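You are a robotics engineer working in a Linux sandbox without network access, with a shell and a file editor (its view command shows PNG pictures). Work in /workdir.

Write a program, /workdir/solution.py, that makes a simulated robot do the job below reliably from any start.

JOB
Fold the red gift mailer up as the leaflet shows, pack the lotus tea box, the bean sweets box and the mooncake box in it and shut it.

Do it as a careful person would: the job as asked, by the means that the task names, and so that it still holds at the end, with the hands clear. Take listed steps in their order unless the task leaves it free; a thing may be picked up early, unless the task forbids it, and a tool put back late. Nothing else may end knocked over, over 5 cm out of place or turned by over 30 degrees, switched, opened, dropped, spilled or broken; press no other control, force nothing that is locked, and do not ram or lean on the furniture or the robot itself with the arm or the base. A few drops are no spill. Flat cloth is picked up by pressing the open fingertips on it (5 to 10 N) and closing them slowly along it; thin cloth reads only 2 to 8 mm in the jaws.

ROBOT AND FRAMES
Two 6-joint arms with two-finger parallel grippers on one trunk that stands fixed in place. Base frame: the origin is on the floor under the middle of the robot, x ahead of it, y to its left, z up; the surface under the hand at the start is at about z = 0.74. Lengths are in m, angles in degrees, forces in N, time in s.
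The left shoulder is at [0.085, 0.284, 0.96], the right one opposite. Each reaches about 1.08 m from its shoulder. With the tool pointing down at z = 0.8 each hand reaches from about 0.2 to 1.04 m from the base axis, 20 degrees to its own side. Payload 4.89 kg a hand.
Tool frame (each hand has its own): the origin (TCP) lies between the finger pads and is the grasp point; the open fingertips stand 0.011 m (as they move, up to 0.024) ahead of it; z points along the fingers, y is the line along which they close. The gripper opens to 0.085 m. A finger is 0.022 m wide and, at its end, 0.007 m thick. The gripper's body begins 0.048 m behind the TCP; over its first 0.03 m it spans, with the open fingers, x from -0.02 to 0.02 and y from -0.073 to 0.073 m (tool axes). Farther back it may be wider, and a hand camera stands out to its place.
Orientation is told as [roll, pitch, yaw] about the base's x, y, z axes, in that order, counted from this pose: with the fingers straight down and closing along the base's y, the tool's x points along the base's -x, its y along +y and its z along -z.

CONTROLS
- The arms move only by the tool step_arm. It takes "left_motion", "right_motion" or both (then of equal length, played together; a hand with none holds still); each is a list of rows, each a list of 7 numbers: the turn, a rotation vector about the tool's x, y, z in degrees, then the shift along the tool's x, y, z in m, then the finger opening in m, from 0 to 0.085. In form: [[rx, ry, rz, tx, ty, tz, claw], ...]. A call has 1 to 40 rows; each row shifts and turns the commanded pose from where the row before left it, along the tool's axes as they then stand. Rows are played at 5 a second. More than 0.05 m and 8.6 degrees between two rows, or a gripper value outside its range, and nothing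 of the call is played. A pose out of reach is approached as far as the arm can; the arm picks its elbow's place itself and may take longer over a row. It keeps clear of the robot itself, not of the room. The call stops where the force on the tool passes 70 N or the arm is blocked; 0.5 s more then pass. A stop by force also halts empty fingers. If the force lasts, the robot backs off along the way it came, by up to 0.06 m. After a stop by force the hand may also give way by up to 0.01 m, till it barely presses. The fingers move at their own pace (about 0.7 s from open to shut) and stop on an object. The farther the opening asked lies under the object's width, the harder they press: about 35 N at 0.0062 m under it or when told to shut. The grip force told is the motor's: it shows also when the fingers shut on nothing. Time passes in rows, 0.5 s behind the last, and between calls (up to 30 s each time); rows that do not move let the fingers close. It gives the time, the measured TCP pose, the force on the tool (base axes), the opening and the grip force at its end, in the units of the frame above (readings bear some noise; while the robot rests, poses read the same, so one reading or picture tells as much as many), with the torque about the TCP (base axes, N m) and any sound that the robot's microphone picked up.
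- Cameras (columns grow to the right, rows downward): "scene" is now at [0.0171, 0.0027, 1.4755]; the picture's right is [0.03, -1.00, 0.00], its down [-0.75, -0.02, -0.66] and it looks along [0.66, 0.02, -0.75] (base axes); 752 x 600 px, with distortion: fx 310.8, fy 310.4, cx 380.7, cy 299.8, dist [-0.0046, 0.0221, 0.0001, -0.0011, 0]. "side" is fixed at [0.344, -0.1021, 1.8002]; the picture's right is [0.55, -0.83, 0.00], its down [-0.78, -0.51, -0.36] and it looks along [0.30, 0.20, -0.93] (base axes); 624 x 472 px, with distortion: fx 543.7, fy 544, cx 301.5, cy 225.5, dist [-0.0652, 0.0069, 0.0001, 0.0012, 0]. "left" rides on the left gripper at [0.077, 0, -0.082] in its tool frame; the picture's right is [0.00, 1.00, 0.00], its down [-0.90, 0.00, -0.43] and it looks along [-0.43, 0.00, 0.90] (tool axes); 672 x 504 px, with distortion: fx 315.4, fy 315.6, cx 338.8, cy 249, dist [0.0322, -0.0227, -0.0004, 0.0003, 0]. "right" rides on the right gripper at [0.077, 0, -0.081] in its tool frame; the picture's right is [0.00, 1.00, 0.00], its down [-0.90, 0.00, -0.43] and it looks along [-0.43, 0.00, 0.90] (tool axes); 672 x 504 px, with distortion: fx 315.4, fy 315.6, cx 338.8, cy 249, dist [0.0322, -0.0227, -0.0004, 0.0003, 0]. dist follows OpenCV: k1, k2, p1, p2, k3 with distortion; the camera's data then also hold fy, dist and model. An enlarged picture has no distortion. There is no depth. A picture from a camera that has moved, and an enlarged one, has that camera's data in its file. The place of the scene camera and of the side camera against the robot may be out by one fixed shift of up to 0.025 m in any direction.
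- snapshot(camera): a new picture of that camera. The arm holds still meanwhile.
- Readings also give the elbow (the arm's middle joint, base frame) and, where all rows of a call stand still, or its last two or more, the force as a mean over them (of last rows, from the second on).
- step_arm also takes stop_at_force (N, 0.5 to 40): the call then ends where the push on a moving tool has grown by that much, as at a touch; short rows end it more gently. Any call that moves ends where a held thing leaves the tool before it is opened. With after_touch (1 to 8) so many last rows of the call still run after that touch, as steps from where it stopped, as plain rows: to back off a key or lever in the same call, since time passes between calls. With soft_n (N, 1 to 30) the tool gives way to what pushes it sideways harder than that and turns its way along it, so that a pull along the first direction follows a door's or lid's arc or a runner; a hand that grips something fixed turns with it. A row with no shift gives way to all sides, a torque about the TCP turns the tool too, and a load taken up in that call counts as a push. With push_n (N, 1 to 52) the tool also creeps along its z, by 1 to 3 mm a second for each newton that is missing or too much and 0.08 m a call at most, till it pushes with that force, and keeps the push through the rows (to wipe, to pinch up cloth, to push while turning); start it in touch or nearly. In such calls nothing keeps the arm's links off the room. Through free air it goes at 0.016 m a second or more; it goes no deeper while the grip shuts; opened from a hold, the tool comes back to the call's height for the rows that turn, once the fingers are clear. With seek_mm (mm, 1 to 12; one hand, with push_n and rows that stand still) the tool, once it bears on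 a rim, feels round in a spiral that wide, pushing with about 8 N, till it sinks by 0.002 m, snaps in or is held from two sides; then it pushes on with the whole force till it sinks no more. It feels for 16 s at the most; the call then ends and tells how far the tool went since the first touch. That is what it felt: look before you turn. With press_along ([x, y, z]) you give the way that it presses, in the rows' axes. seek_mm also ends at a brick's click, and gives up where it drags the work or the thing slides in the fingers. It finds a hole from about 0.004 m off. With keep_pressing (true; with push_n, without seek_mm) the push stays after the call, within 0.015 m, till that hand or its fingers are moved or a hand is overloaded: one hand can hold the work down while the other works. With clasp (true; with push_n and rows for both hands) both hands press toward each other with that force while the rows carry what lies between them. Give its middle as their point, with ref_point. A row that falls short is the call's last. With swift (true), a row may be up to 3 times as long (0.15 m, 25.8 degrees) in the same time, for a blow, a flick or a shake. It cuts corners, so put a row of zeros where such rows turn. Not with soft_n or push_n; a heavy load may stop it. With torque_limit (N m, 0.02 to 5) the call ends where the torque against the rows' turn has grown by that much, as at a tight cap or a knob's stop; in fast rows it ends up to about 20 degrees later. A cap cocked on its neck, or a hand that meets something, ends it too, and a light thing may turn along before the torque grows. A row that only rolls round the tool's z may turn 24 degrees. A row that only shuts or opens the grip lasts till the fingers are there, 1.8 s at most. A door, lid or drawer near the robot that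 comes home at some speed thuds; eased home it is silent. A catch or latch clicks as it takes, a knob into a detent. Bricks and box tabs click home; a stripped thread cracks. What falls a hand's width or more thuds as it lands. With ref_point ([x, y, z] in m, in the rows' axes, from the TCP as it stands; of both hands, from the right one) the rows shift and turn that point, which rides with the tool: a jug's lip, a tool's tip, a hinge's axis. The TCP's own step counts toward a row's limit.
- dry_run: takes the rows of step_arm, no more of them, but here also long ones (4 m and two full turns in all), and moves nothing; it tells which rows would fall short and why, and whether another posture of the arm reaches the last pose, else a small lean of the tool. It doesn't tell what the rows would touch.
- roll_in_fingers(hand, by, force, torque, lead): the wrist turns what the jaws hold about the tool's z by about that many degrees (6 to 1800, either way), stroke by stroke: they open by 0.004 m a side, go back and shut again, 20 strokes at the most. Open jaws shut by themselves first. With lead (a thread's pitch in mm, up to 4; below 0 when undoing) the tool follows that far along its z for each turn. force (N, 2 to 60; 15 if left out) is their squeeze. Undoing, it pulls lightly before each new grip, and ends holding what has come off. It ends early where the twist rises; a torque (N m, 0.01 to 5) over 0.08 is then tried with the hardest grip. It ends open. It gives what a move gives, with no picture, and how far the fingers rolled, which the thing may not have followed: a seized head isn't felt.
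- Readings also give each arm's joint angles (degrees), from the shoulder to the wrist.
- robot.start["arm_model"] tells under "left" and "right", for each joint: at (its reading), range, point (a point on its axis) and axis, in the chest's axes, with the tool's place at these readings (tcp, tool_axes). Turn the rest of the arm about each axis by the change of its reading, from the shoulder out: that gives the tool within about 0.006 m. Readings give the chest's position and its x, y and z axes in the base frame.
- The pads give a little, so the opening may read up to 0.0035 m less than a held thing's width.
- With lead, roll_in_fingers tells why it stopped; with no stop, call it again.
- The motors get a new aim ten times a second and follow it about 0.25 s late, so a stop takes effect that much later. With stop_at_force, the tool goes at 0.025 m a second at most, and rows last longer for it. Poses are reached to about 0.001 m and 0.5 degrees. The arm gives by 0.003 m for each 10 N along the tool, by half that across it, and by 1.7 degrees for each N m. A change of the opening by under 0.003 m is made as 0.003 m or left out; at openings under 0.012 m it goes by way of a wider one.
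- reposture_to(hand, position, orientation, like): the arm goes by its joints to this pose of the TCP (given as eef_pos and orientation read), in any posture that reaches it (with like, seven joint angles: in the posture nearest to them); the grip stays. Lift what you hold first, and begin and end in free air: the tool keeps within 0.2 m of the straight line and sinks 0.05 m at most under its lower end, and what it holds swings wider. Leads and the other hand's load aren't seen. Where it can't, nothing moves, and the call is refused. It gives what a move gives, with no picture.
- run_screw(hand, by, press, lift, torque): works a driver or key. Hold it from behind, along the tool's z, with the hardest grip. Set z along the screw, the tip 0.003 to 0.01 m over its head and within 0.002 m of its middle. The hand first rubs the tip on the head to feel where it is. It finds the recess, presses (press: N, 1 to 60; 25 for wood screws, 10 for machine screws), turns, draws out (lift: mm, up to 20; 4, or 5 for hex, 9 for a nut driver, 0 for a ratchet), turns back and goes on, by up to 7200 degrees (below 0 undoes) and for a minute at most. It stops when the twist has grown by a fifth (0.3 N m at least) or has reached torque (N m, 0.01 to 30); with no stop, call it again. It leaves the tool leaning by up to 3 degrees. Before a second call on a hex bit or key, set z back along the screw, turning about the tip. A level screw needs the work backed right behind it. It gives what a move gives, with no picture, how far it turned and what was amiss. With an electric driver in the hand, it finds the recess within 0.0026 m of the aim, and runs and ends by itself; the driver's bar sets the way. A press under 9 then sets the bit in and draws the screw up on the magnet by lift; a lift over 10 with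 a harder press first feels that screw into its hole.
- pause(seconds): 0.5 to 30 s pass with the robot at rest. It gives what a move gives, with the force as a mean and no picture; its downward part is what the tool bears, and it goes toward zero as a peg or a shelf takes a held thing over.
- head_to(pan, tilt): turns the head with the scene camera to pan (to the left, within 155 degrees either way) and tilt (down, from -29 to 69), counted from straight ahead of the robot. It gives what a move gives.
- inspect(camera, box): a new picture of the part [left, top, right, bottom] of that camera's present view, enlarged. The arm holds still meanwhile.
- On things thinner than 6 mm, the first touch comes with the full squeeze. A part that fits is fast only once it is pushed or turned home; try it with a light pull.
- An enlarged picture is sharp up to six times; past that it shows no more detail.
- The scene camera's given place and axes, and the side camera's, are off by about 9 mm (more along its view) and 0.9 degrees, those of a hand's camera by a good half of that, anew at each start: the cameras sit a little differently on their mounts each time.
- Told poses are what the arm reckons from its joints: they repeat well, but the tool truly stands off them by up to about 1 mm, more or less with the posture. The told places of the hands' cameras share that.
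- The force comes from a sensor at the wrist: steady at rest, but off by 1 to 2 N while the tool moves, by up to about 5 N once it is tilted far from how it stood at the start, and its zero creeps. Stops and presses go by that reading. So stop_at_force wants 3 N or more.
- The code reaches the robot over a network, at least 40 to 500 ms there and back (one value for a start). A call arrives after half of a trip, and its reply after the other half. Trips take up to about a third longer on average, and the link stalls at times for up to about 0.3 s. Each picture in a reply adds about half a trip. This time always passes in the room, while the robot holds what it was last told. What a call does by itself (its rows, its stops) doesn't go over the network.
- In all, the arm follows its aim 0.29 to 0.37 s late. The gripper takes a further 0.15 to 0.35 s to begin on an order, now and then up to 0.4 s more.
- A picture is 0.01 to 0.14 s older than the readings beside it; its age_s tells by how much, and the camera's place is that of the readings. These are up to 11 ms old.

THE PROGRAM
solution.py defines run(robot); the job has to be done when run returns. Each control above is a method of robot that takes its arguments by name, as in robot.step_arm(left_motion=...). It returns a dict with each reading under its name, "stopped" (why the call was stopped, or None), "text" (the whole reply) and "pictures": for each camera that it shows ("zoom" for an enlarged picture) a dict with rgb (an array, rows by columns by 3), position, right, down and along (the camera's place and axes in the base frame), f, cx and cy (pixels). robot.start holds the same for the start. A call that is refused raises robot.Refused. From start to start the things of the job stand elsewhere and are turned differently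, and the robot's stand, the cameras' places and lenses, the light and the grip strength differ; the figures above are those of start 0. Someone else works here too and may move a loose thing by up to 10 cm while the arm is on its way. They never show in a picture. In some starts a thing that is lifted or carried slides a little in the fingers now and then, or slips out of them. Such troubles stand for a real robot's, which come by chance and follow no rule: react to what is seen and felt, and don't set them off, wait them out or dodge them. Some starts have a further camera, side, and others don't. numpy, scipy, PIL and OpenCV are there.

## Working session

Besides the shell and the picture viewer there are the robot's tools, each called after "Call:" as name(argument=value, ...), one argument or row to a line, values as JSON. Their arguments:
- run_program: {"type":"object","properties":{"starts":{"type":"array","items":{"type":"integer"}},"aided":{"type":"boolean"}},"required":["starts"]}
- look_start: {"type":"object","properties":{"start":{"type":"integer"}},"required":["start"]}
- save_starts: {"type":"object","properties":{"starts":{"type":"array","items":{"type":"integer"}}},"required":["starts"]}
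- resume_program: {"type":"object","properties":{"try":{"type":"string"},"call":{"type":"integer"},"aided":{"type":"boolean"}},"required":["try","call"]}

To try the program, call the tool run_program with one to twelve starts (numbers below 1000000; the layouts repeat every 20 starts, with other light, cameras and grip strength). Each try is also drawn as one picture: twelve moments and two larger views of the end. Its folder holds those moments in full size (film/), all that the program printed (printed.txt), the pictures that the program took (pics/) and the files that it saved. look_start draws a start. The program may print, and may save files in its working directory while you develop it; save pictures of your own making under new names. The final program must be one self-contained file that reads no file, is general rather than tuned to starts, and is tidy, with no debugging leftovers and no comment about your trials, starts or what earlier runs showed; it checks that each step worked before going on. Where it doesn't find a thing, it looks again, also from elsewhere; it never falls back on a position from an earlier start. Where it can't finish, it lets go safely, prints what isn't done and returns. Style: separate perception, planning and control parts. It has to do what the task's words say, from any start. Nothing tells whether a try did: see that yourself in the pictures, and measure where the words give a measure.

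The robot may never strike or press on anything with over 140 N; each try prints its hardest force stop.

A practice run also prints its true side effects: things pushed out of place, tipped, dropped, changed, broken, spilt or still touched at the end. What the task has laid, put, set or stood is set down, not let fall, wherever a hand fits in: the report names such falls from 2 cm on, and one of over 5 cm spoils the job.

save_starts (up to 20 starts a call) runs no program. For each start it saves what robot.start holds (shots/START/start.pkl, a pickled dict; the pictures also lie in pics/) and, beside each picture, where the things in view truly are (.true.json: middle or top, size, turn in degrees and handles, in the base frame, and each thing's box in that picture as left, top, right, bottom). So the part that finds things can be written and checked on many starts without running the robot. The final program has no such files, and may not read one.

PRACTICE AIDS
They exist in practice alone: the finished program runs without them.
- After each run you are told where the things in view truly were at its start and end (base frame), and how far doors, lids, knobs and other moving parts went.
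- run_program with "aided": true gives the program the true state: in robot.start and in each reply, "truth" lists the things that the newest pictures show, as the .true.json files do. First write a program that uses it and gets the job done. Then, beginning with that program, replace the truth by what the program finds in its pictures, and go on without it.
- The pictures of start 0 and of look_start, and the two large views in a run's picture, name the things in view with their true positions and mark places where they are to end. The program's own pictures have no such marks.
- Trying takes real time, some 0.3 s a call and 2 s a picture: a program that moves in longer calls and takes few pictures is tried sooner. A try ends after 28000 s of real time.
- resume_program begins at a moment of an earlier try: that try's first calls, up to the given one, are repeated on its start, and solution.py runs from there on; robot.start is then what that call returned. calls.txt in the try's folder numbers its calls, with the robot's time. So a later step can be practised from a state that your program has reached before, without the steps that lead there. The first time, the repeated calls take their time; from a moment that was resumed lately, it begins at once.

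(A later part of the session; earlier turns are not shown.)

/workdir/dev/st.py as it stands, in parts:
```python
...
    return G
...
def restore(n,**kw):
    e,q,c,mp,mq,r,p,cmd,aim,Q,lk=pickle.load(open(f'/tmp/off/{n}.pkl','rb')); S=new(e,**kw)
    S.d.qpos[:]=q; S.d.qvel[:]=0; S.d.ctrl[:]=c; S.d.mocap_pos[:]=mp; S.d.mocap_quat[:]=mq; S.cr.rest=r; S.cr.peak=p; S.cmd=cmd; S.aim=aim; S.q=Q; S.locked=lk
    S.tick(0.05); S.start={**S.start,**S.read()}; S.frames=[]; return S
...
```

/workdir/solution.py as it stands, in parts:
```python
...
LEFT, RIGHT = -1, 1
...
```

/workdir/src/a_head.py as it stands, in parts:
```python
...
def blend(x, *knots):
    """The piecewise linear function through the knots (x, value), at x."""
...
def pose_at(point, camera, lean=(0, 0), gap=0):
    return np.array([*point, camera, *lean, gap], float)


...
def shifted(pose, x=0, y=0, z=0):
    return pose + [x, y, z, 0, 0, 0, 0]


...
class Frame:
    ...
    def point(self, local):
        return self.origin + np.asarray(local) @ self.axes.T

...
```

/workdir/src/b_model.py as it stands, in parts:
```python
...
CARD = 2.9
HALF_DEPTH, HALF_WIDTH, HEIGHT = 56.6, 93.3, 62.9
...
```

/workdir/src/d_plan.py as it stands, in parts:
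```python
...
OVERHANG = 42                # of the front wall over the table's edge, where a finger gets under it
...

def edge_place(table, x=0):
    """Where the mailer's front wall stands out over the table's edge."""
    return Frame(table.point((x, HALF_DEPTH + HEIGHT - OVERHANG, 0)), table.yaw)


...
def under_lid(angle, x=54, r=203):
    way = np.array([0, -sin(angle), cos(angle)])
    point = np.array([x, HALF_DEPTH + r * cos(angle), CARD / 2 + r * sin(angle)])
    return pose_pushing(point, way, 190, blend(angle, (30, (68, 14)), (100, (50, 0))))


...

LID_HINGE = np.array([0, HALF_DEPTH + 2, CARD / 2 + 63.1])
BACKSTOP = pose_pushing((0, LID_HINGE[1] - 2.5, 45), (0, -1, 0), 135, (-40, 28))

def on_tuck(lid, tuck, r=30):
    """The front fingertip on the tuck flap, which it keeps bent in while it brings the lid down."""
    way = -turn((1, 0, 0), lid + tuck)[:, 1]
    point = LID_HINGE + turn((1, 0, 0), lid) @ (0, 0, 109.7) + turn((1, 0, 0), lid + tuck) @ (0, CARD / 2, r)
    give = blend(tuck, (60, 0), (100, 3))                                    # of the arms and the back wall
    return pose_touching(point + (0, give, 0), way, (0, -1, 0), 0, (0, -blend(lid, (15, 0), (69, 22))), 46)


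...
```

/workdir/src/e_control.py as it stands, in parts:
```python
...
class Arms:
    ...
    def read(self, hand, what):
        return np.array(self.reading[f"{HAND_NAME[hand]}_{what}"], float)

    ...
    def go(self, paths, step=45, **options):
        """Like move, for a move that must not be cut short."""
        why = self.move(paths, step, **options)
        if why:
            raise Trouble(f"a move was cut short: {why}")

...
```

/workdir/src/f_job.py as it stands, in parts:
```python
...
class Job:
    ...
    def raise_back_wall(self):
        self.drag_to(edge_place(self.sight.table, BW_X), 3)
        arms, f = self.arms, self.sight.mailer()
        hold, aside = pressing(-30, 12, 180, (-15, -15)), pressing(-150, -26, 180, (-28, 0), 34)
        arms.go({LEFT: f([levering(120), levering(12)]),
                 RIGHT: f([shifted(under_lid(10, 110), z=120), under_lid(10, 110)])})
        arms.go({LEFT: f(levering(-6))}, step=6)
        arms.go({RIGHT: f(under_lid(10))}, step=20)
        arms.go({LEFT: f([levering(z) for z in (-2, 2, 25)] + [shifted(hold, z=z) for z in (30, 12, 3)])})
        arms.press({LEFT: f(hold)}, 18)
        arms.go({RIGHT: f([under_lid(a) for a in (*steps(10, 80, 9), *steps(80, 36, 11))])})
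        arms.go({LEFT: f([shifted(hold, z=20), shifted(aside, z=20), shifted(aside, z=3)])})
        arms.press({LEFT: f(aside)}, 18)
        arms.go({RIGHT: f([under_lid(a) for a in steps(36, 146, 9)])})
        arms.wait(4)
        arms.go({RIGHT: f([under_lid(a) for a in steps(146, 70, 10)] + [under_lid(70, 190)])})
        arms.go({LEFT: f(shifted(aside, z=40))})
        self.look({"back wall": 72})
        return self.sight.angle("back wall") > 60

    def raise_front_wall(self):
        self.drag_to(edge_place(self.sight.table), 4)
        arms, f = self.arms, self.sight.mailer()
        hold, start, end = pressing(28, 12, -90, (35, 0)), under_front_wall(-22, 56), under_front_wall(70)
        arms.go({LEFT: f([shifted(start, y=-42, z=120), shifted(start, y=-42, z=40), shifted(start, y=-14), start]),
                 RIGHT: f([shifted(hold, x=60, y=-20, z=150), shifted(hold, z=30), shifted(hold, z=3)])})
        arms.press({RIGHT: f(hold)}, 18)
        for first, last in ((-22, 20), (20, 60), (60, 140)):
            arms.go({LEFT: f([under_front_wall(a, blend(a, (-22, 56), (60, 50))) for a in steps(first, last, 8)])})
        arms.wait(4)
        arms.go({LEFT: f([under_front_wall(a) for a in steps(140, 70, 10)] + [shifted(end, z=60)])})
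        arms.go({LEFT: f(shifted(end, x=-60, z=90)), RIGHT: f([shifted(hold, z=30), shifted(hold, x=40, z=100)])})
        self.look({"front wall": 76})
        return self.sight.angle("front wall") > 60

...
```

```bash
                 -side: f([ready, ready, shifted(ready, y=-24, z=60), shifted(ready, x=-30, y=-40, z=110)])})
        parts = {"outer wall": 90, "wall top": 83, "inner wall": 97, "front ear": 90, "back ear": 90}
        angles = {f"{SIDE_NAME[side]} {part}": angle for part, angle in parts.items()}
        if arms.clicks == clicks:
            self.look(angles)
            return False
        sight.lock(angles)
        self.look({"front wall": 87, "back wall": 86})
        return True

    def hold_front_wall(self, hand):
        """Pinch the front wall, and return the path on which the hand lets go of it."""
        f = self.sight.mailer().seen_from(-hand)
        pinch = pose_at((28, -HALF_DEPTH, 40), 180, (-30, 0))
        ready = with_gap(pinch, 22)
        way_in = [shifted(ready, x=-110, y=-15, z=105), shifted(ready, x=-26, z=45), ready]
        self.arms.go({hand: f(way_in)})
        self.arms.go({hand: f([pinch] * 4 + [shifted(pinch, z=-3)])})
        return f([ready] + way_in[::-1])

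    def fold_wing(self, side):
        arms, f, wing = self.arms, self.sight.mailer().seen_from(side), f"{SIDE_NAME[side]} lid wing"
        peak = WING_PEAK if self.sight.angle(wing) < 60 else 160
        away, start = self.hold_front_wall(-side), behind_wing(-25)
        arms.go({side: f([pose_at((200, -20, 150), 0, (45, 0)), shifted(start, x=70, z=30),
                          shifted(start, x=35, z=15), start])})
        for first, last in ((-25, 30), (30, 90), (90, 125), (125, peak)):
            arms.go({side: f([behind_wing(a) for a in steps(first, last, 8)])})
        arms.wait(4)
        arms.go({side: f([behind_wing(a) for a in steps(peak, 75, 10)]
                         + [shifted(behind_wing(75), x=50, z=30), pose_at((180, -40, 170), 0, (40, 0), 44)])})
        arms.go({-side: away})
        self.look({wing: 90, "lid": self.sight.angle("lid")})
        return self.sight.angle(wing) > 83

    def crease_tuck(self):
        arms, f = self.arms, self.sight.mailer()
        away = self.hold_front_wall(LEFT)
        arms.go({RIGHT: f([pose_at((150, -20, 270), 0, (25, 0), 40), holding_tuck(0, 40, 60), holding_tuck(0, 40)])})
        arms.go({RIGHT: f(holding_tuck(0))})
        arms.go({RIGHT: f([holding_tuck(a) for a in steps(0, 84, 6)])})
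        arms.wait(2)
        arms.go({RIGHT: f([holding_tuck(a) for a in steps(84, 46, 7)] + [holding_tuck(46, 30)] * 3
                          + [holding_tuck(46, 30, 50), pose_at((170, -60, 240), -45, (25, 0), 60)])})
        arms.go({LEFT: away})
        self.look({"tuck flap": 45, "lid": self.sight.angle("lid")})
        return self.sight.angle("tuck flap") > 30

    def shut_lid(self):
        arms, sight, f = self.arms, self.sight, self.sight.mailer()
        start, rest = sight.angle("back wall") + sight.angle("lid") - 90, sight.angle("tuck flap")
        if start > 60:
            start = 60
        arms.go({RIGHT: f([shifted(on_tuck(start, rest), y=10, z=60), shifted(on_tuck(start, rest), z=6)]),
                 LEFT: f([pose_at((-200, -20, 140), 150, (-42, 0)), shifted(BACKSTOP, x=-190, y=25, z=70),
                          shifted(BACKSTOP, y=20)])})
        for first, last in ((0, 0.22), (0.22, 0.44), (0.44, 0.66), (0.66, 0.84), (0.84, 1)):
            shares = steps(first, last, 0.022)
            arms.go({RIGHT: f([on_tuck(blend(u, (0, start), (1, 69)),
                                       blend(u, (0, rest), (0.2, 70), (0.35, 100), (0.65, TUCK_PEAK))) for u in shares]),
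                     LEFT: f([shifted(BACKSTOP, y=blend(u, (0.14, 20), (0.29, 0))) for u in shares])}, step=8)
        for lid, gap in ((72, 52), (75, 58), (78, 64)):
            arms.go({RIGHT: f(on_lid(lid, gap))})
        for first, last in ((78, 84), (84, 90), (90, LID_PEAK)):
            arms.go({RIGHT: f([on_lid(a, 64) for a in steps(first, last, 2)])}, step=8)
        arms.wait(3)
        arms.go({RIGHT: f([on_lid(a, 64) for a in steps(LID_PEAK, 78, 4)] + [shifted(on_lid(78, 64), x=20, z=60)]),
                 LEFT: f([shifted(BACKSTOP, y=14, z=5)])}, step=10)
        arms.go({LEFT: f([shifted(BACKSTOP, x=-60, y=24, z=70), shifted(BACKSTOP, x=-170, z=110)])})
        self.look({"lid": 90, "tuck flap": 90})
        return sight.angle("lid") > 84


BW_X, WING_PEAK, TUCK_PEAK, LID_PEAK = 0, 152, 112, 95


def run(robot):
    job = Job(robot)
    try:
        job.work()
    except (Trouble, robot.Refused) as trouble:
        print(f"Stopped: {trouble}")
        job.let_go()
    if job.to_do:
        print("Not done: " + ", ".join(what for what, _ in job.to_do))
    else:
        print("The mailer is folded, packed and shut.")
E
cat > dev/x_dev.py <<'E'


# ---- development only
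import os, builtins, time, pickle
try: SID=int(os.getcwd().split('start')[-1].split('_')[0])
except Exception: SID=0
_log=open('log.txt','w'); _full=open('full.txt','w')
def print(*a,**k): builtins.print(*a,file=_log,flush=True); builtins.print(*a,file=_full,flush=True)
ab=lambda k:''.join(w[0] for w in k.split()) if ' ' in k else k
class Spy:
    def __init__(s,robot):
        s.r=robot; s.sim=type(robot).__name__ in('Sim','Kin'); s.old={}; s.old2={}; s.start=robot.start; s.Refused=robot.Refused; s.T={}; s.n=0; s.notes=[]; s.all=[]; s.last=robot.start; s.note(robot.start); s.job=None; s.pics=[]; s.fmax=0
    def note(s,r):
        for t in r.get('truth') or []: s.T[t['name'].replace('red gift mailer ','')]=t
        s.seen=[t['name'].replace('red gift mailer ','') for t in r.get('truth') or []]
        if 'left_eef_pos' in r:
            s.last=r
            if s.n:
                s.notes=[l[:200] for l in r['text'].split('\n') if not l.startswith(('t:','left_','right_','chest','head pan')) and 'joints allow' not in l and 'picture' not in l]; s.all+=s.notes
                s.fmax=max(s.fmax,*[np.linalg.norm(r[h+'_wrist_force']) for h in('left','right')])
        return r
    def __getattr__(s,k):
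        f=getattr(s.r,k)
        def g(**a):
            s.n+=1; r=s.note(f(**a))
            if k=='snapshot': s.pics=(s.pics+[(a['camera'],r['pictures'].get(a['camera']))])[-2:]
            if k in('step_arm','pause') and s.job: builtins.print(s.line(),*s.notes,file=_full,flush=True)
            return r
        return g
    def frame(s):
        m=s.T.get('red gift mailer'); return Frame((m['centre'][0]*1000,m['centre'][1]*1000,740),m['yaw']) if m else s.job.sight.mailer()
    def angles(s): return {k:t['now'] for k,t in s.T.items() if 'now' in t}
    def changed(s,old):
        ch={k:round(v) for k,v in s.angles().items() if abs(v-old.get(k,0))>1.5}; old.update(ch); return ' '.join(f'{ab(k)}{v}' for k,v in ch.items())
    def where(s):
        F=s.frame(); m=s.T.get('red gift mailer',{}); return f"@{F.origin[0]:.0f},{F.origin[1]:.0f},{F.yaw:.0f}"+(f" tilt{m['tilt']:.0f}" if m.get('tilt') else '')
    def line(s):
        F=s.frame(); o=[]; a=s.job.arms; keep=a.reading; a.reading=s.last
        for h in (LEFT,RIGHT):
            t=F.local(a.pose(h)[:3])
            if t[2]<160 or np.hypot(*t[:2])<150: o.append(f"{'LR'[h>0]} {t[0]:.0f},{t[1]:.0f},{t[2]:.1f} F"+','.join(f'{x:.0f}' for x in a.force(h)@F.axes)+(f" w{a.pose(h)[6]:.0f}" if a.pose(h)[6]>1.5 else ''))
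        a.reading=keep; return f"#{s.n} t{s.last['t']:.0f} "+' | '.join(o)+' '+s.where()+' '+s.changed(s.old)
    def box(s,name):
        t=s.T[name]; return Box(t['centre'][0]*1000,t['centre'][1]*1000,740,t['yaw'],BOX_SIZE[name])
    def boxes(s):
        F=s.frame(); return ' '.join(f"{n[0]}:{F.local(s.box(n).origin)[0]:.0f},{F.local(s.box(n).origin)[1]:.0f},{s.T[n]['centre'][2]*1000-740:.0f},{wrap(s.box(n).yaw-F.yaw,90):.0f}" for n in BOX_SIZE if n in s.T)
class TruthSight(Sight):
    def sync(s):
        F=s.robot.frame(); s.state.update(s.robot.angles(),x=F.origin[0],y=F.origin[1],yaw=F.yaw); s.table=Frame((s.robot.r.edge*1000,0,740),-90); return True
    def picture(s,camera): s.robot.snapshot(camera=camera)
    def glance(s): return s.sync()
    def calibrate(s,p): return s.sync()
    def look(s,e): s.robot.snapshot(camera='left'); return s.sync()
    def find_box(s,name,p):
        b=s.boxes[name]=s.robot.box(name); b.origin[2]+=CARD*s.inside(b); return b
def devjob(robot):
    global bare
    s=Spy(robot); J=s.job=Job(s); V=J.sight
    if s.sim: V=J.sight=TruthSight(s); bare=lambda *a:True
    else:
        look,fb,cal=V.look,V.find_box,V.calibrate
        def dump(tag,**k): pickle.dump(dict(pics=dict(s.pics),truth=dict(s.T),seen=s.seen,mounts=V.mounts,**k),open(f'{tag}_{s.n:03d}.pkl','wb'))
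        def lk(e):
            st=dict(V.state); fx=set(V.fixed); r=look(e); dump('look',state=st,fixed=fx,expected=e); F=s.frame(); A=s.angles(); er=(V.mailer().origin-F.origin)[:2]; ey=wrap(V.state['yaw']-F.yaw)
            bad=[k for k in PANELS if k in s.seen and k not in V.fixed and abs(V.state[k]-A[k])>4]
            t=f"  look {r} {V.support:.2f} {er.round(1)} {ey:.1f} "+' '.join(f"{ab(k)}{V.state[k]:.0f}"+(f"({A[k]:.0f})" if k in s.seen else '') for k in dict.fromkeys([*e,*bad]))
            print(t) if not r or np.hypot(*er)>2.5 or abs(ey)>1.5 or bad or not s.T else builtins.print(t,file=_full); return r
        def fbx(n,p):
            b=fb(n,p); dump('box',name=n,state=dict(V.state)); er=(b.origin-s.box(n).origin)[:2] if b and n in s.T else None
            t=f'  box {n[:4]} '+(f'{b.origin.round()} {b.yaw:.0f} {b.size} err {er if er is None else er.round(1)}' if b else 'none')
            print(t) if not b or er is not None and np.hypot(*er)>4 else builtins.print(t,file=_full); return b
        def cl(p):
            r=cal(p); print('  calib',r,(V.mailer().origin-s.frame().origin).round(1),'edge',V.table.origin[0].round(1),round(V.table.yaw,1)); return r
        V.look,V.find_box,V.calibrate=lk,fbx,cl
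    def logged(what,f):
        def g():
            r='X'; builtins.print('--',what,file=_full)
            try: r=f(); return r
            finally:
                notes=dict.fromkeys(' '.join(s.all).split(' ')) if s.sim else dict.fromkeys(n[:110] for n in s.all if 'click' not in n)
                print(f"#{s.n} t{s.last['t']:.0f} {what.split(' the ')[1][:14]}: {r} F{s.fmax:.0f}",s.where(),s.changed(s.old2),s.boxes() if 'box' in what or 'shut' in what else '',*notes); s.all=[]; s.fmax=0
        return g
    J.to_do=[(w,logged(w,f)) for w,f in J.to_do]; return J
def run(robot):
    J=devjob(robot)
    try: tune(J); J.work()
    except (Trouble,robot.Refused) as e: print('STOP',e); J.let_go()
    print('left to do',len(J.to_do))
def tune(J): pass
E
cat > dev/st.py <<'E'
"""run stages on the stand-in; states are cached by name"""
import sys,os,time,builtins,copy,traceback; sys.path.insert(0,'/workdir/dev')
from sim import *
from build import source
os.makedirs('/tmp/off',exist_ok=True); os.chdir('/tmp/off')
ED=dict(zip([1,5,8,14,10,13,15,16,18,2,4,6,7,9,11,0,12,19,3,17],[.33]*4+[.38]*5+[.43]*6+[.48]*3+[.53]*2))
def load(extra=('x_dev.py',),full=False):
    G={'__name__':'sol'}; src=source(extra); f=f'/tmp/off/sol{os.getpid()%2}.py'; open(f,'w').write(src); exec(compile(src,f,'exec'),G); G['print']=lambda *a,**k:builtins.print(*a,flush=True)
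    if full: G['_full']=sys.stdout
    return G
FAR={'lotus tea box':(.62,-.45,0),'bean sweets box':(.62,.42,0),'mooncake box':(.74,.42,0)}
def new(edge=.415,y=0,yaw=-90,back=.027,**kw):
    kw.setdefault('boxes',FAR); S=Sim(18,pose=(edge+back,y,yaw),edge=edge,**kw); S.film=0.2; return S
def save(S,n): pickle.dump((S.edge,S.d.qpos.copy(),S.d.ctrl.copy(),S.d.mocap_pos.copy(),S.d.mocap_quat.copy(),S.cr.rest,S.cr.peak,S.cmd,S.aim,S.q,S.locked),open(f'/tmp/off/{n}.pkl','wb'))
def restore(n,**kw):
    e,q,c,mp,mq,r,p,cmd,aim,Q,lk=pickle.load(open(f'/tmp/off/{n}.pkl','rb')); S=new(e,**kw)
    S.d.qpos[:]=q; S.d.qvel[:]=0; S.d.ctrl[:]=c; S.d.mocap_pos[:]=mp; S.d.mocap_quat[:]=mq; S.cr.rest=r; S.cr.peak=p; S.cmd=cmd; S.aim=aim; S.q=Q; S.locked=lk
    S.tick(0.05); S.start={**S.start,**S.read()}; S.frames=[]; return S
def play(G,S,first=0,last=15,name=None):
    J=G['devjob'](S); J.sight.sync(); todo=J.to_do; J.robot.old2=J.robot.angles(); J.robot.old=J.robot.angles()
    if first: J.overview=[0]; [J.sight.find_box(n,0) for n in BOX]
    if S.locked: J.sight.fixed={'x'}
    for i in range(first,last):
        J.to_do=[todo[i]]; J.work()
        if J.to_do: break
        if name: save(S,f'{name}{i+1}')
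    return J
def sheet(S,times=None,n=6,cols=3,**kw):
    kw.setdefault('size',(420,340)); kw.setdefault('scale',800); kw.setdefault('az',200); kw.setdefault('el',25); kw.setdefault('centre',(S.edge+.04,0,.82)); S.sheet('/tmp/s.png',times=times,n=n,cols=cols,**kw)
E
cat > /tmp/a1.py <<'E'
import sys; sys.path.insert(0,'/workdir/dev')
from st import *
k=int(sys.argv[1]); G=load(); S=Sim(k,edge=ED[k]); S.film=0.5; t=time.time(); print('== layout',k)
play(G,S,0,int(sys.argv[2]),f'L{k}_'); print(time.time()-t)
E
(python3 /tmp/a1.py 15 15 > /tmp/o1 2>&1 & python3 /tmp/a1.py 5 15 > /tmp/o2 2>&1; wait); cut -c1-260 /tmp/o1 /tmp/o2; python3 /tmp/b1.py | tail -12
```

```text
== layout 15
#9 t10 mailer: True F0 @702,-42,100   
#27 t32 boxes out of: True F1 @702,-42,100  l:-294,277,10,-10 b:380,-89,9,14 m:421,187,11,-31 
#86 t135 back wall: True F22 @444,0,-92 bw74 lid3  
#103 t170 front wall: True F25 @460,-0,-90 fw79  TOUCH rlink/fw:0.9 rlink/fw:1.8 rlink/fw:2.1
#122 t214 right ears: True F22 @589,2,-90 rfe82 rbe83  TOUCH lcpl/fw:0.1 NEAR lcpl/fw:0 lcpl/lid:1.1 rdrv/rlw:4 rcpl/rlw:2 ldrv/lid:1 lcpl/lid:0
#136 t248 left ears: True F25 @590,1,-91 lfe83 lbe81  TOUCH rcpl/fw:0.5 NEAR rcpl/fw:0 rcpl/lid:1.7 ldrv/llw:6 lcpl/llw:3 rdrv/lid:1 rcpl/lid:0 llink/lfe:0.5
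#166 t293 right wall ove: True F15 @591,1,-91 fw85 bw85 rfe90 rbe90 row90 rwt90 riw90  NEAR rdrv/lid:5 rdrv/rlw:5 rcpl/lid:4 rcpl/rlw:4 TOUCH rcpl/rlw:1.9 rdrv/lid:1 rdrv/rlw:1 rcpl/lid:1 rcpl/rlw:0 rcpl/rlw:1.4 rcpl/rlw:1.1 rcpl/rlw:1.0 rcpl/lid:0 rcpl/rlw:0.
#189 t325 left wall over: True F13 @591,1,-91 lfe90 lbe90 low90 lwt90 liw90  sound: click
#216 t365 lotus tea box: True F1 @591,0,-91  l:50,3,13,0 b:-349,129,9,25 m:-338,-150,11,-20 NEAR rcpl/riw:5
#243 t406 bean sweets bo: True F1 @591,0,-91  l:50,3,13,0 b:-51,3,12,-0 m:-338,-151,11,-20 NEAR lcpl/lwt:5 lcpl/liw:4
#267 t440 mooncake box: True F1 @591,0,-91  l:50,3,13,0 b:-51,3,12,0 m:-2,2,14,0 
#279 t472 left wing: False F8 @591,-2,-91 llw83  NEAR lcpl/llw:2
#291 t505 left wing: True F8 @591,-2,-91 llw92  
#303 t538 right wing: True F9 @590,0,-91 rlw84  NEAR rcpl/rlw:2
#313 t566 tuck flap: True F10 @591,0,-91 tf43  
#330 t608 lid: False F86 @552,-56,-110 lid14 tf74 l:60,13,13,1 b:-62,11,12,1 m:-7,29,14,0 TOUCH rlink/lid:12.3 rlink/lid:33.2 rlink/lid:16.7 rfol/tf:5.1 rlink/lid:9.2 rlink/tf:4.2 rpalm/tf:13.6 NEAR rpalm/lid:2 rpalm/tf:1 rpalm/tf:25.4 rlink/tf:2.0 rpalm/lid:1
#347 t650 lid: False F90 @500,-78,-96  l:59,14,13,-0 b:-64,18,12,-0 m:-7,29,14,-0 TOUCH rlink/lid:3.0 rlink/lid:32.3 rlink/lid:140.1 rfol/tf:8.3 rlink/lid:2.5 rlink/tf:3.6 rpalm/tf:14.8 NEAR rpalm/lid:1 rpalm/tf:0 rpalm/tf:25.0 rlink/tf:2.3 rpalm/tf:30.5 rpalm
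#364 t692 lid: False F94 @456,-104,-104 tf76 l:62,13,13,0 b:-62,14,12,-0 m:-5,28,14,2 TOUCH rlink/lid:2.2 rlink/lid:57.7 rlink/lid:27.1 rfol/tf:8.4 rlink/lid:2.9 rlink/tf:5.4 rpalm/tf:15.3 NEAR rpalm/lid:1 rpalm/tf:0 rpalm/tf:26.6 rlink/tf:2.5 rpalm/tf:29.1 rf
#381 t734 lid: False F58 @384,-152,-132 lid30 l:54,14,13,0 b:-64,18,12,0 m:-8,28,14,1 TOUCH rlink/lid:13.4 rlink/lid:15.3 rlink/lid:26.8 rfol/tf:14.4 NEAR rpalm/tf:5 rlink/lid:3.5 rlink/tf:3.5 rpalm/tf:14.9 rpalm/lid:1 rpalm/tf:0 rpalm/tf:26.0 rlink/tf:4.7 rpa
86.58759355545044
== layout 5
#9 t11 mailer: True F0 @479,139,149   
#40 t51 boxes out of: True F2 @479,139,149  l:-321,436,10,31 b:74,-261,9,31 m:161,-157,11,-21 
#99 t152 back wall: True F25 @391,-1,-92 bw74 lid3  ELBOW right 156
#117 t188 front wall: True F23 @410,0,-91 fw79  TOUCH rlink/fw:0.3
#145 t243 right ears: True F24 @577,1,-90 rfe82 rbe82  TOUCH lcpl/fw:0.2 NEAR lcpl/fw:0 lcpl/lid:1.5 rdrv/rlw:5 rcpl/rlw:2 ldrv/lid:1 lcpl/lid:0
#158 t276 left ears: True F23 @577,0,-91 lfe83 lbe81  TOUCH rcpl/fw:0.2 NEAR rcpl/fw:0 rcpl/lid:0.8 ldrv/llw:5 lcpl/llw:3 rdrv/lid:1 rcpl/lid:0 llink/lfe:0.9
#189 t322 right wall ove: True F14 @577,1,-91 fw85 bw85 rfe90 rbe90 row90 rwt90 riw90  NEAR rdrv/lid:5 rdrv/rlw:5 rcpl/lid:4 rcpl/rlw:3 TOUCH rcpl/rlw:0.6 rdrv/lid:1 rdrv/rlw:1 rcpl/lid:2 rcpl/rlw:0 rcpl/rlw:0.7 rcpl/lid:1 rcpl/rlw:0.3 rcpl/rlw:0.2 sound: clic
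#212 t355 left wall over: True F15 @577,1,-91 lfe90 lbe90 low90 lwt90 liw90  sound: click
#239 t394 lotus tea box: True F3 @577,-0,-91  l:49,3,13,0 b:-401,-32,9,1 m:-354,-160,11,39 NEAR rcpl/rwt:5 rcpl/riw:4
#266 t434 bean sweets bo: True F1 @578,-0,-91  l:49,3,13,0 b:-52,1,12,-0 m:-354,-160,11,39 NEAR lcpl/lwt:5 lcpl/liw:4 TOUCH lfol/bsb:5.9
#290 t468 mooncake box: True F1 @578,-0,-91  l:49,3,13,0 b:-52,1,12,-0 m:-3,2,14,0 
#302 t501 left wing: True F10 @578,-2,-91 llw84  NEAR lcpl/llw:1
#314 t533 right wing: True F10 @578,0,-91 rlw84  NEAR rcpl/rlw:2
#324 t562 tuck flap: True F10 @578,-0,-91 tf43  
#341 t603 lid: False F90 @536,-51,-104 lid11 tf75 l:51,15,13,1 b:-58,14,12,2 m:-3,29,14,-0 TOUCH rlink/lid:56.8 rlink/lid:28.5 rlink/lid:4.9 rfol/tf:5.7 rlink/tf:4.3 rpalm/tf:16.7 NEAR rpalm/tf:0 rpalm/tf:28.4 rlink/tf:4.7 rpalm/lid:1 rpalm/tf:32.5 rpalm/lid:0
#358 t645 lid: False F98 @479,-70,-94 lid13 l:62,14,13,-0 b:-63,15,12,-2 m:-1,28,14,3 TOUCH rlink/lid:27.0 rlink/lid:66.7 rlink/lid:33.8 rfol/tf:6.8 rlink/lid:5.7 rlink/tf:6.8 rpalm/tf:14.9 NEAR rpalm/lid:1 rpalm/tf:1 rpalm/tf:22.2 rfol/tf:7.2 rlink/tf:2.3 rpa
#375 t687 lid: False F89 @440,-117,-103  l:61,14,13,-0 b:-65,16,12,-0 m:-4,28,14,0 TOUCH rlink/lid:9.7 rlink/lid:38.1 rlink/lid:28.4 rfol/tf:12.9 rlink/lid:7.4 rlink/tf:3.0 rpalm/tf:14.1 NEAR rpalm/lid:1 rpalm/tf:0 rpalm/tf:27.8 rlink/tf:2.3 rpalm/tf:38.6 rpal
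#392 t729 lid: False F93 @384,-136,-94  l:61,11,13,-1 b:-65,17,12,0 m:-15,28,14,-0 TOUCH rlink/lid:47.0 rlink/lid:32.3 rlink/lid:55.7 rfol/tf:7.0 NEAR rpalm/tf:5 rlink/lid:3.3 rpalm/tf:27.5 rfol/tf:8.8 rlink/tf:3.5 rpalm/lid:1 rpalm/tf:0 rpalm/tf:23.9 rlink/tf
82.88337016105652
5 0/right l off [ 1. 12.] 1 (45, 80, 20) q0.71 fullTrue
6 2/left l off [ 28. -27.] -1 (45, 80, 20) q0.66 fullFalse
7 2/left b off [15. -5.] -2 (40, 75, 18) q0.97 fullTrue
8 3/right m missed
9 17/right l missed
10 38/right m off [ -6. -12.] 0 (52, 52, 22) q1.11 fullFalse
0.05909157852571174
high 17 [[0.21, 0.03, 0.0, 0.73], [0.46, 0.67, 0.5, 0.92], [0.99, 1.56, 0.68, 1.2]]
near 14 [[0.05, 0.25, 0.04, 0.84], [0.21, 0.54, 0.31, 0.92], [1.16, 1.72, 0.62, 1.17]]
pre 4 [[0.81, 0.42, 0.32, 0.81], [1.5, 0.48, 0.56, 0.83], [1.79, 0.9, 1.15, 0.9]]
in 6 [[0.36, 0.62, 0.12, 0.71], [0.97, 0.8, 0.31, 0.74], [3.33, 1.56, 0.44, 0.94]]
start 76 [[0.87, 0.45, 0.06, 0.68], [3.31, 2.78, 0.62, 0.92], [9.79, 6.18, 1.5, 1.22]]
```

```bash
cd /workdir; tail -32 runs/021_start18/log.txt | cut -c1-200; grep -n -i -E "lid|tuck" runs/021_start18/printed.txt | head
```

```text
#120 wing t457 L 90,46,101.5 F5,1,3 w45 | R 28,-58,39.8 F-2,-1,7 w3 @200,-9,-84 llw88 lid4
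#121 wing t460 L 71,48,101.8 F4,-0,3 w32 | R 28,-58,39.8 F-2,-1,8 w3 @200,-9,-84 llw127 lid0
#122 wing t462 L 55,53,101.9 F4,-1,3 w14 | R 28,-57,39.8 F-2,-1,7 w3 @200,-9,-84 llw160 bw89 lid-2
#124 wing! t471 L 180,-40,168.7 F1,0,2 w44 | R 28,-57,39.7 F-1,0,7 w3 @200,-8,-84 llw160 rwt82 lwt81 riw98 liw98 lid-2
#126 ! t477 L -169,-58,169.9 F-1,0,2 w85 | R 171,-59,170.7 F0,-1,0 w85 @200,-8,-84 llw94 rwt82 lwt81 riw98 liw98 lid0
  look [1099  783] [-0.7 -0.7] 0.4 fw90 bw90 lid-1 tf1 lfe83(90) lbe83(90) llw95(94) low89(90) lwt87(81) liw95(98) rfe83(90) rbe84 row89(90) rwt87(82) riw95(98)
#132 wing t493 L 29,-58,39.7 F-2,-2,10 w3 | R 112,38,101.6 F2,2,1 @199,-10,-84 tilt2 rlw27 bw91 lid9
#133 wing t496 L 28,-57,39.6 F-1,-2,9 w3 | R 89,46,101.6 F4,-0,2 w45 @198,-9,-84 rlw89 lid5
#134 wing t498 L 28,-57,39.6 F-2,-1,8 w3 | R 71,48,102.3 F4,-2,1 w32 @198,-8,-83 rlw127 lid1
#135 wing t500 L 28,-57,39.8 F-1,0,7 w3 | R 54,53,101.5 F3,-2,2 w13 @199,-8,-83 rlw163 lid-1
#137 wing! t509 L 28,-57,39.7 F-1,2,8 w3 | R 179,-40,170.4 F1,-1,1 w44 @199,-9,-84 llw94 rlw96 rwt82 lwt81 riw98 liw98
#140 tuck t517 L 28,-56,39.3 F-1,2,8 w3 | R 21,38,195.6 F-1,-2,3 w3 @200,-9,-84 bw89 lid0 tf45
#141 tuck t519 L 28,-56,39.3 F-0,1,8 w3 | R 21,30,177.5 F-1,-2,5 w3 @200,-9,-84 tf84
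#143 tuck! t526 L 28,-57,39.2 F-0,1,8 w3 | R 42,6,226.3 F-1,-0,2 w30 @199,-9,-83 llw94 rlw96 rwt82 lwt81 riw98 liw98 tf46
#145 ! t533 L -171,-58,170.7 F-0,0,2 w85 | R 168,-62,170.8 F0,-0,1 w85 @199,-9,-83 llw94 rlw96 rwt82 lwt81 riw98 liw98 lid-1 tf46
  look [1126  807] [-0.4  0.1] -0.5 fw90 bw90 lid-3 tf49 lfe83(90) lbe84 llw93(94) low89(90) lwt87(81) liw95(98) rfe83(90) rbe84(90) rlw97(96) row89(90) rwt88(82) riw95(98)
#148 near t542 L -0,84,44.9 F0,0,3 | R -1,70,204.0 F0,0,0 w45 @199,-9,-83 
#149 lid t546 L -0,76,45.7 F0,1,3 | R -0,24,174.3 F-0,2,3 w45 @199,-9,-83 bw91 lid15 tf66
#150 lid t550 L -0,69,45.4 F0,1,3 | R -0,2,145.7 F1,-2,5 w46 @202,-9,-84 lid31 tf93
#151 lid t553 L -0,69,45.5 F-0,3,4 | R -0,-13,122.3 F-0,-3,5 w46 @202,-9,-83 lid46 tf100
#152 lid t556 L -0,69,45.5 F0,3,4 | R -0,-23,103.3 F-1,-3,4 w46 @202,-8,-83 lid58
#153 lid t559 L -0,70,45.6 F-0,5,4 | R -0,-29,84.8 F-1,-6,4 w46 @203,-8,-83 lid69 tf94
#154 lid t561 L -0,69,45.3 F0,2,3 | R 0,-35,79.4 F-0,-1,2 w52 @202,-9,-83 lid72 tf78
#155 lid t562 L -0,69,45.2 F0,1,4 | R -0,-39,78.7 F-0,0,2 w58 @201,-8,-83 tf64
#156 lid t564 L -0,69,45.2 F0,1,3 | R -0,-44,78.5 F-0,1,2 w64 @200,-8,-83 lid75 tf58
#157 lid t566 L -0,69,45.3 F0,1,3 | R -0,-44,75.9 F1,2,10 w65 @200,-8,-83 
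#158 lid t568 L -0,69,45.3 F0,0,3 | R -0,-42,74.0 F3,6,19 w67 @200,-8,-83 lid77
#159 lid t570 L -0,69,45.4 F0,1,3 | R -0,-39,72.5 F1,10,26 w68 @200,-8,-83 
#162 shut! t579 L -0,78,50.4 F0,-0,3 | R 20,-43,137.6 F-0,1,-0 w64 @192,-11,-83 llw94 rlw95 rwt82 lwt81 riw98 liw98 lid47 tf58 stopped in row 9 (right hand): the held thing left the tool; the commande
#164 ! t587 L -171,-52,170.9 F-1,1,2 w85 | R 169,-55,170.7 F0,-1,0 w85 @192,-11,-83 llw94 rlw95 rwt82 lwt81 riw98 liw98 lid47 tf58
  look [916 633] [-0.1  0.2] 0.3 fw91 bw90 lid48 tf57(58) lfe83(90) lbe84 llw97(94) low90(90) lwt87(81) liw95(98) rfe83(90) rbe84 rlw101(95) row90(90) rwt88(82) riw95(98)
#169 ! t601 L -171,-52,170.8 F-1,1,2 w85 | R 169,-55,170.7 F0,-1,-0 w85 @192,-11,-83 llw94 rlw95 rwt82 lwt81 riw98 liw98 lid47 tf58
```

```bash
cd /workdir; python3 - <<'E'
p='/workdir/src/d_plan.py'; s=open(p).read()
s=s.replace('blend(angle, (30, (68, 14)), (100, (50, 0))))','blend(angle, (30, (68, 14)), (100, (50, 0)), (146, (48, 14))))')
s=s.replace('LID_HINGE = np.array([0, HALF_DEPTH + 2, CARD / 2 + 63.1])','LID_HINGE = np.array([0, HALF_DEPTH, CARD / 2 + 63.1])').replace('LID_HINGE[1] - 2.5, 45','HALF_DEPTH - 1.5, 45').replace('(60, 0), (100, 3))  ','(60, 0), (100, 3.5))')
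s=s.replace('def edge_place(table, x=0):','def edge_place(table):').replace('table.point((x, HALF_DEPTH + HEIGHT - OVERHANG, 0))','table.point((0, HALF_DEPTH + HEIGHT - OVERHANG, 0))')
open(p,'w').write(s)
p='/workdir/src/f_job.py'; s=open(p).read()
s=s.replace('edge_place(self.sight.table, BW_X)','edge_place(self.sight.table)').replace('BW_X, WING_PEAK, TUCK_PEAK, LID_PEAK = 0, ','WING_PEAK, TUCK_PEAK, LID_PEAK = ')
s=s.replace('''        if start > 60:
            start = 60
        arms.go({RIGHT: f([shifted(on_tuck(start, rest), y=10, z=60), shifted(on_tuck(start, rest), z=6)]),
                 LEFT: f([pose_at((-200, -20, 140), 150, (-42, 0)), shifted(BACKSTOP, x=-190, y=25, z=70),
                          shifted(BACKSTOP, y=20)])})
''','''        start, touch = min(start, 60), on_tuck(min(start, 60), rest)
        arms.go({RIGHT: f([pose_at((150, -30, max(touch[2] + 60, 200)), -30, (12, 0), 46), shifted(touch, y=10, z=60),
                           shifted(touch, z=6)]),
                 LEFT: f([pose_at((-200, -20, 140), 150, (-42, 0)), shifted(BACKSTOP, x=-190, y=25, z=70),
                          shifted(BACKSTOP, y=20)])})
''')
open(p,'w').write(s)
p='/workdir/dev/st.py'; s=open(p).read()
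s=s.replace("    if full:","    G['LID_HINGE'][1]+=2.5; G['BACKSTOP'][1]+=5; G['WING_PEAK']=160\n    if full:"); open(p,'w').write(s)
E
cat > /tmp/a2.py <<'E'
import sys; sys.path.insert(0,'/workdir/dev')
from st import *
G=load(full=len(sys.argv)>4); S=restore(sys.argv[1]+'_'+sys.argv[2]); play(G,S,int(sys.argv[2]),int(sys.argv[3]),sys.argv[1]+'_')
E
python3 /tmp/a2.py L15 14 15 f | cut -c1-200 | head -24
cat > /tmp/a3.sh <<'E'
for k in "$@"; do python3 /tmp/a1.py $k 3; done
E
(bash /tmp/a3.sh 0 1 2 3 4 5 6 7 8 9 > /tmp/o1 2>&1 & bash /tmp/a3.sh 10 11 12 13 14 16 17 18 19 > /tmp/o2 2>&1; wait); cat /tmp/o1 /tmp/o2 | grep -v -E "mailer: True F0|^[0-9]" | sed -E 's/ l:.* m:[-0-9,]+//' | cut -c1-200 | paste -s -d' ' | sed 's/== layout/\n/g'
```

```text
-- shut the lid
#1 t6 L 1,91,45.0 F-0,0,0 | R 0,71,205.6 F0,0,0 w46 @591,0,-91 
#2 t9 L 0,81,45.1 F0,-0,0 | R 0,29,174.9 F0,-1,4 w46 @591,0,-91 bw91 lid12 tf73
#3 t12 L 0,70,45.4 F-0,0,-0 | R 0,10,147.6 F-0,-1,8 w46 @592,0,-91 bw88 lid30 tf103
#4 t15 L 0,74,45.4 F-0,-0,0 | R 0,-2,126.2 F0,4,13 w47 @589,0,-91 bw91 lid28 tf118 rwt92
#5 t18 L 1,91,45.8 F-0,0,0 | R 0,7,107.7 F0,6,16 w48 @571,0,-91 tf129
#6 t21 L 0,105,45.9 F-0,-0,0 | R -0,16,90.7 F0,7,20 w48 @558,0,-91  TOUCH rlink/lid:18.4
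#7 t22 L 1,116,45.9 F0,0,0 | R -0,16,85.6 F-0,7,19 w55 @547,0,-91 tf120 TOUCH rlink/lid:46.4 rfol/tf:5.4
#8 t22 L 0,120,45.9 F0,0,-0 | R -0,15,85.0 F0,7,19 w60 @543,0,-91 lid24 tf117 rwt90 TOUCH rlink/lid:5.6 rlink/tf:6.9 rpalm/tf:13.6 NEAR rpalm/lid:2 rpalm/tf:1
#9 t23 L 0,121,45.9 F0,-0,0 | R -0,12,87.6 F0,8,29 w67 @542,0,-91 tf111 TOUCH rpalm/tf:25.8 rlink/tf:2.6 NEAR rpalm/lid:1 rpalm/tf:0
#10 t25 L 0,121,45.9 F0,0,0 | R -0,10,85.7 F1,7,47 w68 @542,0,-91 lid26 TOUCH rpalm/tf:31.0 NEAR rpalm/lid:0 rpalm/tf:0
#11 t26 L 0,123,45.9 F0,-0,-0 | R -0,11,84.6 F-4,3,63 w68 @540,1,-91 bw89 lid29 tf113 rwt92 TOUCH rpalm/tf:69.9 rfol/tf:17.0 NEAR rpalm/lid:0 rpalm/tf:0
#12 t28 L -0,131,45.9 F-0,0,0 | R -1,16,84.1 F-1,-8,89 w68 @531,-0,-91 bw85 lid33 riw88 TOUCH rpalm/tf:92.0 rfol/tf:39.2 NEAR rpalm/lid:0 rpalm/tf:0
#13 t31 L 0,132,45.9 F-0,-0,0 | R -0,17,84.1 F4,-13,91 w68 @531,0,-91  TOUCH rpalm/tf:98.4 rfol/tf:17.8
#14 t35 L -9,149,49.8 F0,0,-0 | R 10,23,138.2 F0,-0,-0 w64 @527,-9,-91 lid14 tf74 rwt90 riw90 TOUCH rpalm/tf:97.2 rfol/tf:14.2 rlink/tf:3.3 rlink/lid:2.2 NEAR rpalm/lid:0 rpalm/tf:-1
#15 t36 L -179,135,154.9 F-0,-0,0 | R 10,23,138.2 F0,-0,0 w64 @527,-9,-91 
#16 t41 R 117,46,170.6 F-0,0,-0 w85 @545,-45,-118 
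#17 t42 lid: False F92 @545,-45,-118 lid14 tf74 l:59,15,13,0 b:-58,15,12,2 m:-6,29,14,0 TOUCH rlink/lid:18.4 rlink/lid:46.4 rfol/tf:5.4 rlink/lid:5.6 rlink/tf:6.9 rpalm/tf:13.6 NEAR rpalm/lid:2 rpalm/
-- shut the lid
#18 t48 L 0,91,45.6 F0,0,-0 | R 0,39,184.0 F-0,0,0 w46 @545,-45,-118 
#19 t51 L 0,81,45.3 F0,0,0 | R 0,15,165.6 F0,0,1 w46 @545,-45,-118 bw89 lid19 tf83
#20 t54 L 1,70,45.8 F-0,0,0 | R -0,1,137.9 F0,-1,3 w46 @546,-45,-118 bw91 lid26 tf110
#21 t58 L -0,82,44.8 F-0,0,0 | R 0,2,119.3 F0,2,10 w47 @537,-40,-118 tf126
#22 t60 L -0,101,45.9 F0,0,-0 | R 0,16,101.9 F0,4,9 w48 @518,-31,-118 lid22 tf129 TOUCH rlink/lid:3.0

 0 #40 t53 boxes out of: True F2 @658,-42,-13   #78 t120 back wall: True F24 @540,-2,-93 bw74 lid3   
 1 #53 t72 boxes out of: True F2 @471,-34,-67   #84 t129 back wall: True F24 @385,-1,-96 bw74 lid4   
 2 #53 t70 boxes out of: True F2 @616,-14,84   #107 t164 back wall: True F23 @482,-1,-96 bw74 lid3   
 3 #40 t54 boxes out of: True F2 @767,-94,11   #91 t143 back wall: True F25 @588,1,-94 bw74 lid4   
 4 #27 t33 boxes out of: True F1 @620,93,101   #86 t134 back wall: True F23 @492,0,-92 bw74 lid3   
 5 #40 t51 boxes out of: True F2 @479,139,149   #99 t152 back wall: True F25 @381,-1,-96 bw74 lid4   
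 6 #27 t36 boxes out of: True F1 @651,149,-30   #70 t113 back wall: True F23 @484,-1,-95 bw74 lid3   
 7 #27 t32 boxes out of: True F1 @576,24,-36   #62 t97 back wall: True F24 @493,1,-92 bw74 lid3   
 8 #40 t52 boxes out of: True F2 @548,38,-95   #69 t107 back wall: True F24 @382,-2,-96 bw74 lid4   
 9 #40 t53 boxes out of: True F2 @578,-109,-71   #68 t106 back wall: True F25 @496,1,-91 bw74 lid3   
 10 #40 t54 boxes out of: True F2 @650,-84,23   #92 t144 back wall: True F26 @432,-1,-96 bw74 lid3   
 11 #40 t52 boxes out of: True F2 @667,-17,135   #77 t122 back wall: True F24 @490,-2,-91 bw74 lid3   
 12 #40 t52 boxes out of: True F2 @658,-91,-73   #71 t108 back wall: True F25 @546,1,-90 bw74 lid3   
 13 #40 t51 boxes out of: True F2 @569,-84,-55   #70 t107 back wall: True F25 @444,1,-91 bw74 lid3   
 14 #27 t36 boxes out of: True F1 @574,-89,-63   #56 t93 back wall: True F22 @388,2,-93 bw74 lid3   
 16 #53 t70 boxes out of: True F2 @590,-0,-51   #84 t128 back wall: True F25 @435,-2,-96 bw74 lid4   
 17 #27 t35 boxes out of: True F1 @665,188,-124   #56 t91 back wall: True F25 @596,2,-91 bw74 lid3   
 18 #40 t51 boxes out of: True F2 @619,-25,-83   #69 t106 back wall: True F25 @432,-2,-96 bw74 lid4   
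 19 #27 t34 boxes out of: True F1 @808,47,73   #86 t136 back wall: True F22 @543,0,-92 bw74 lid3  
```

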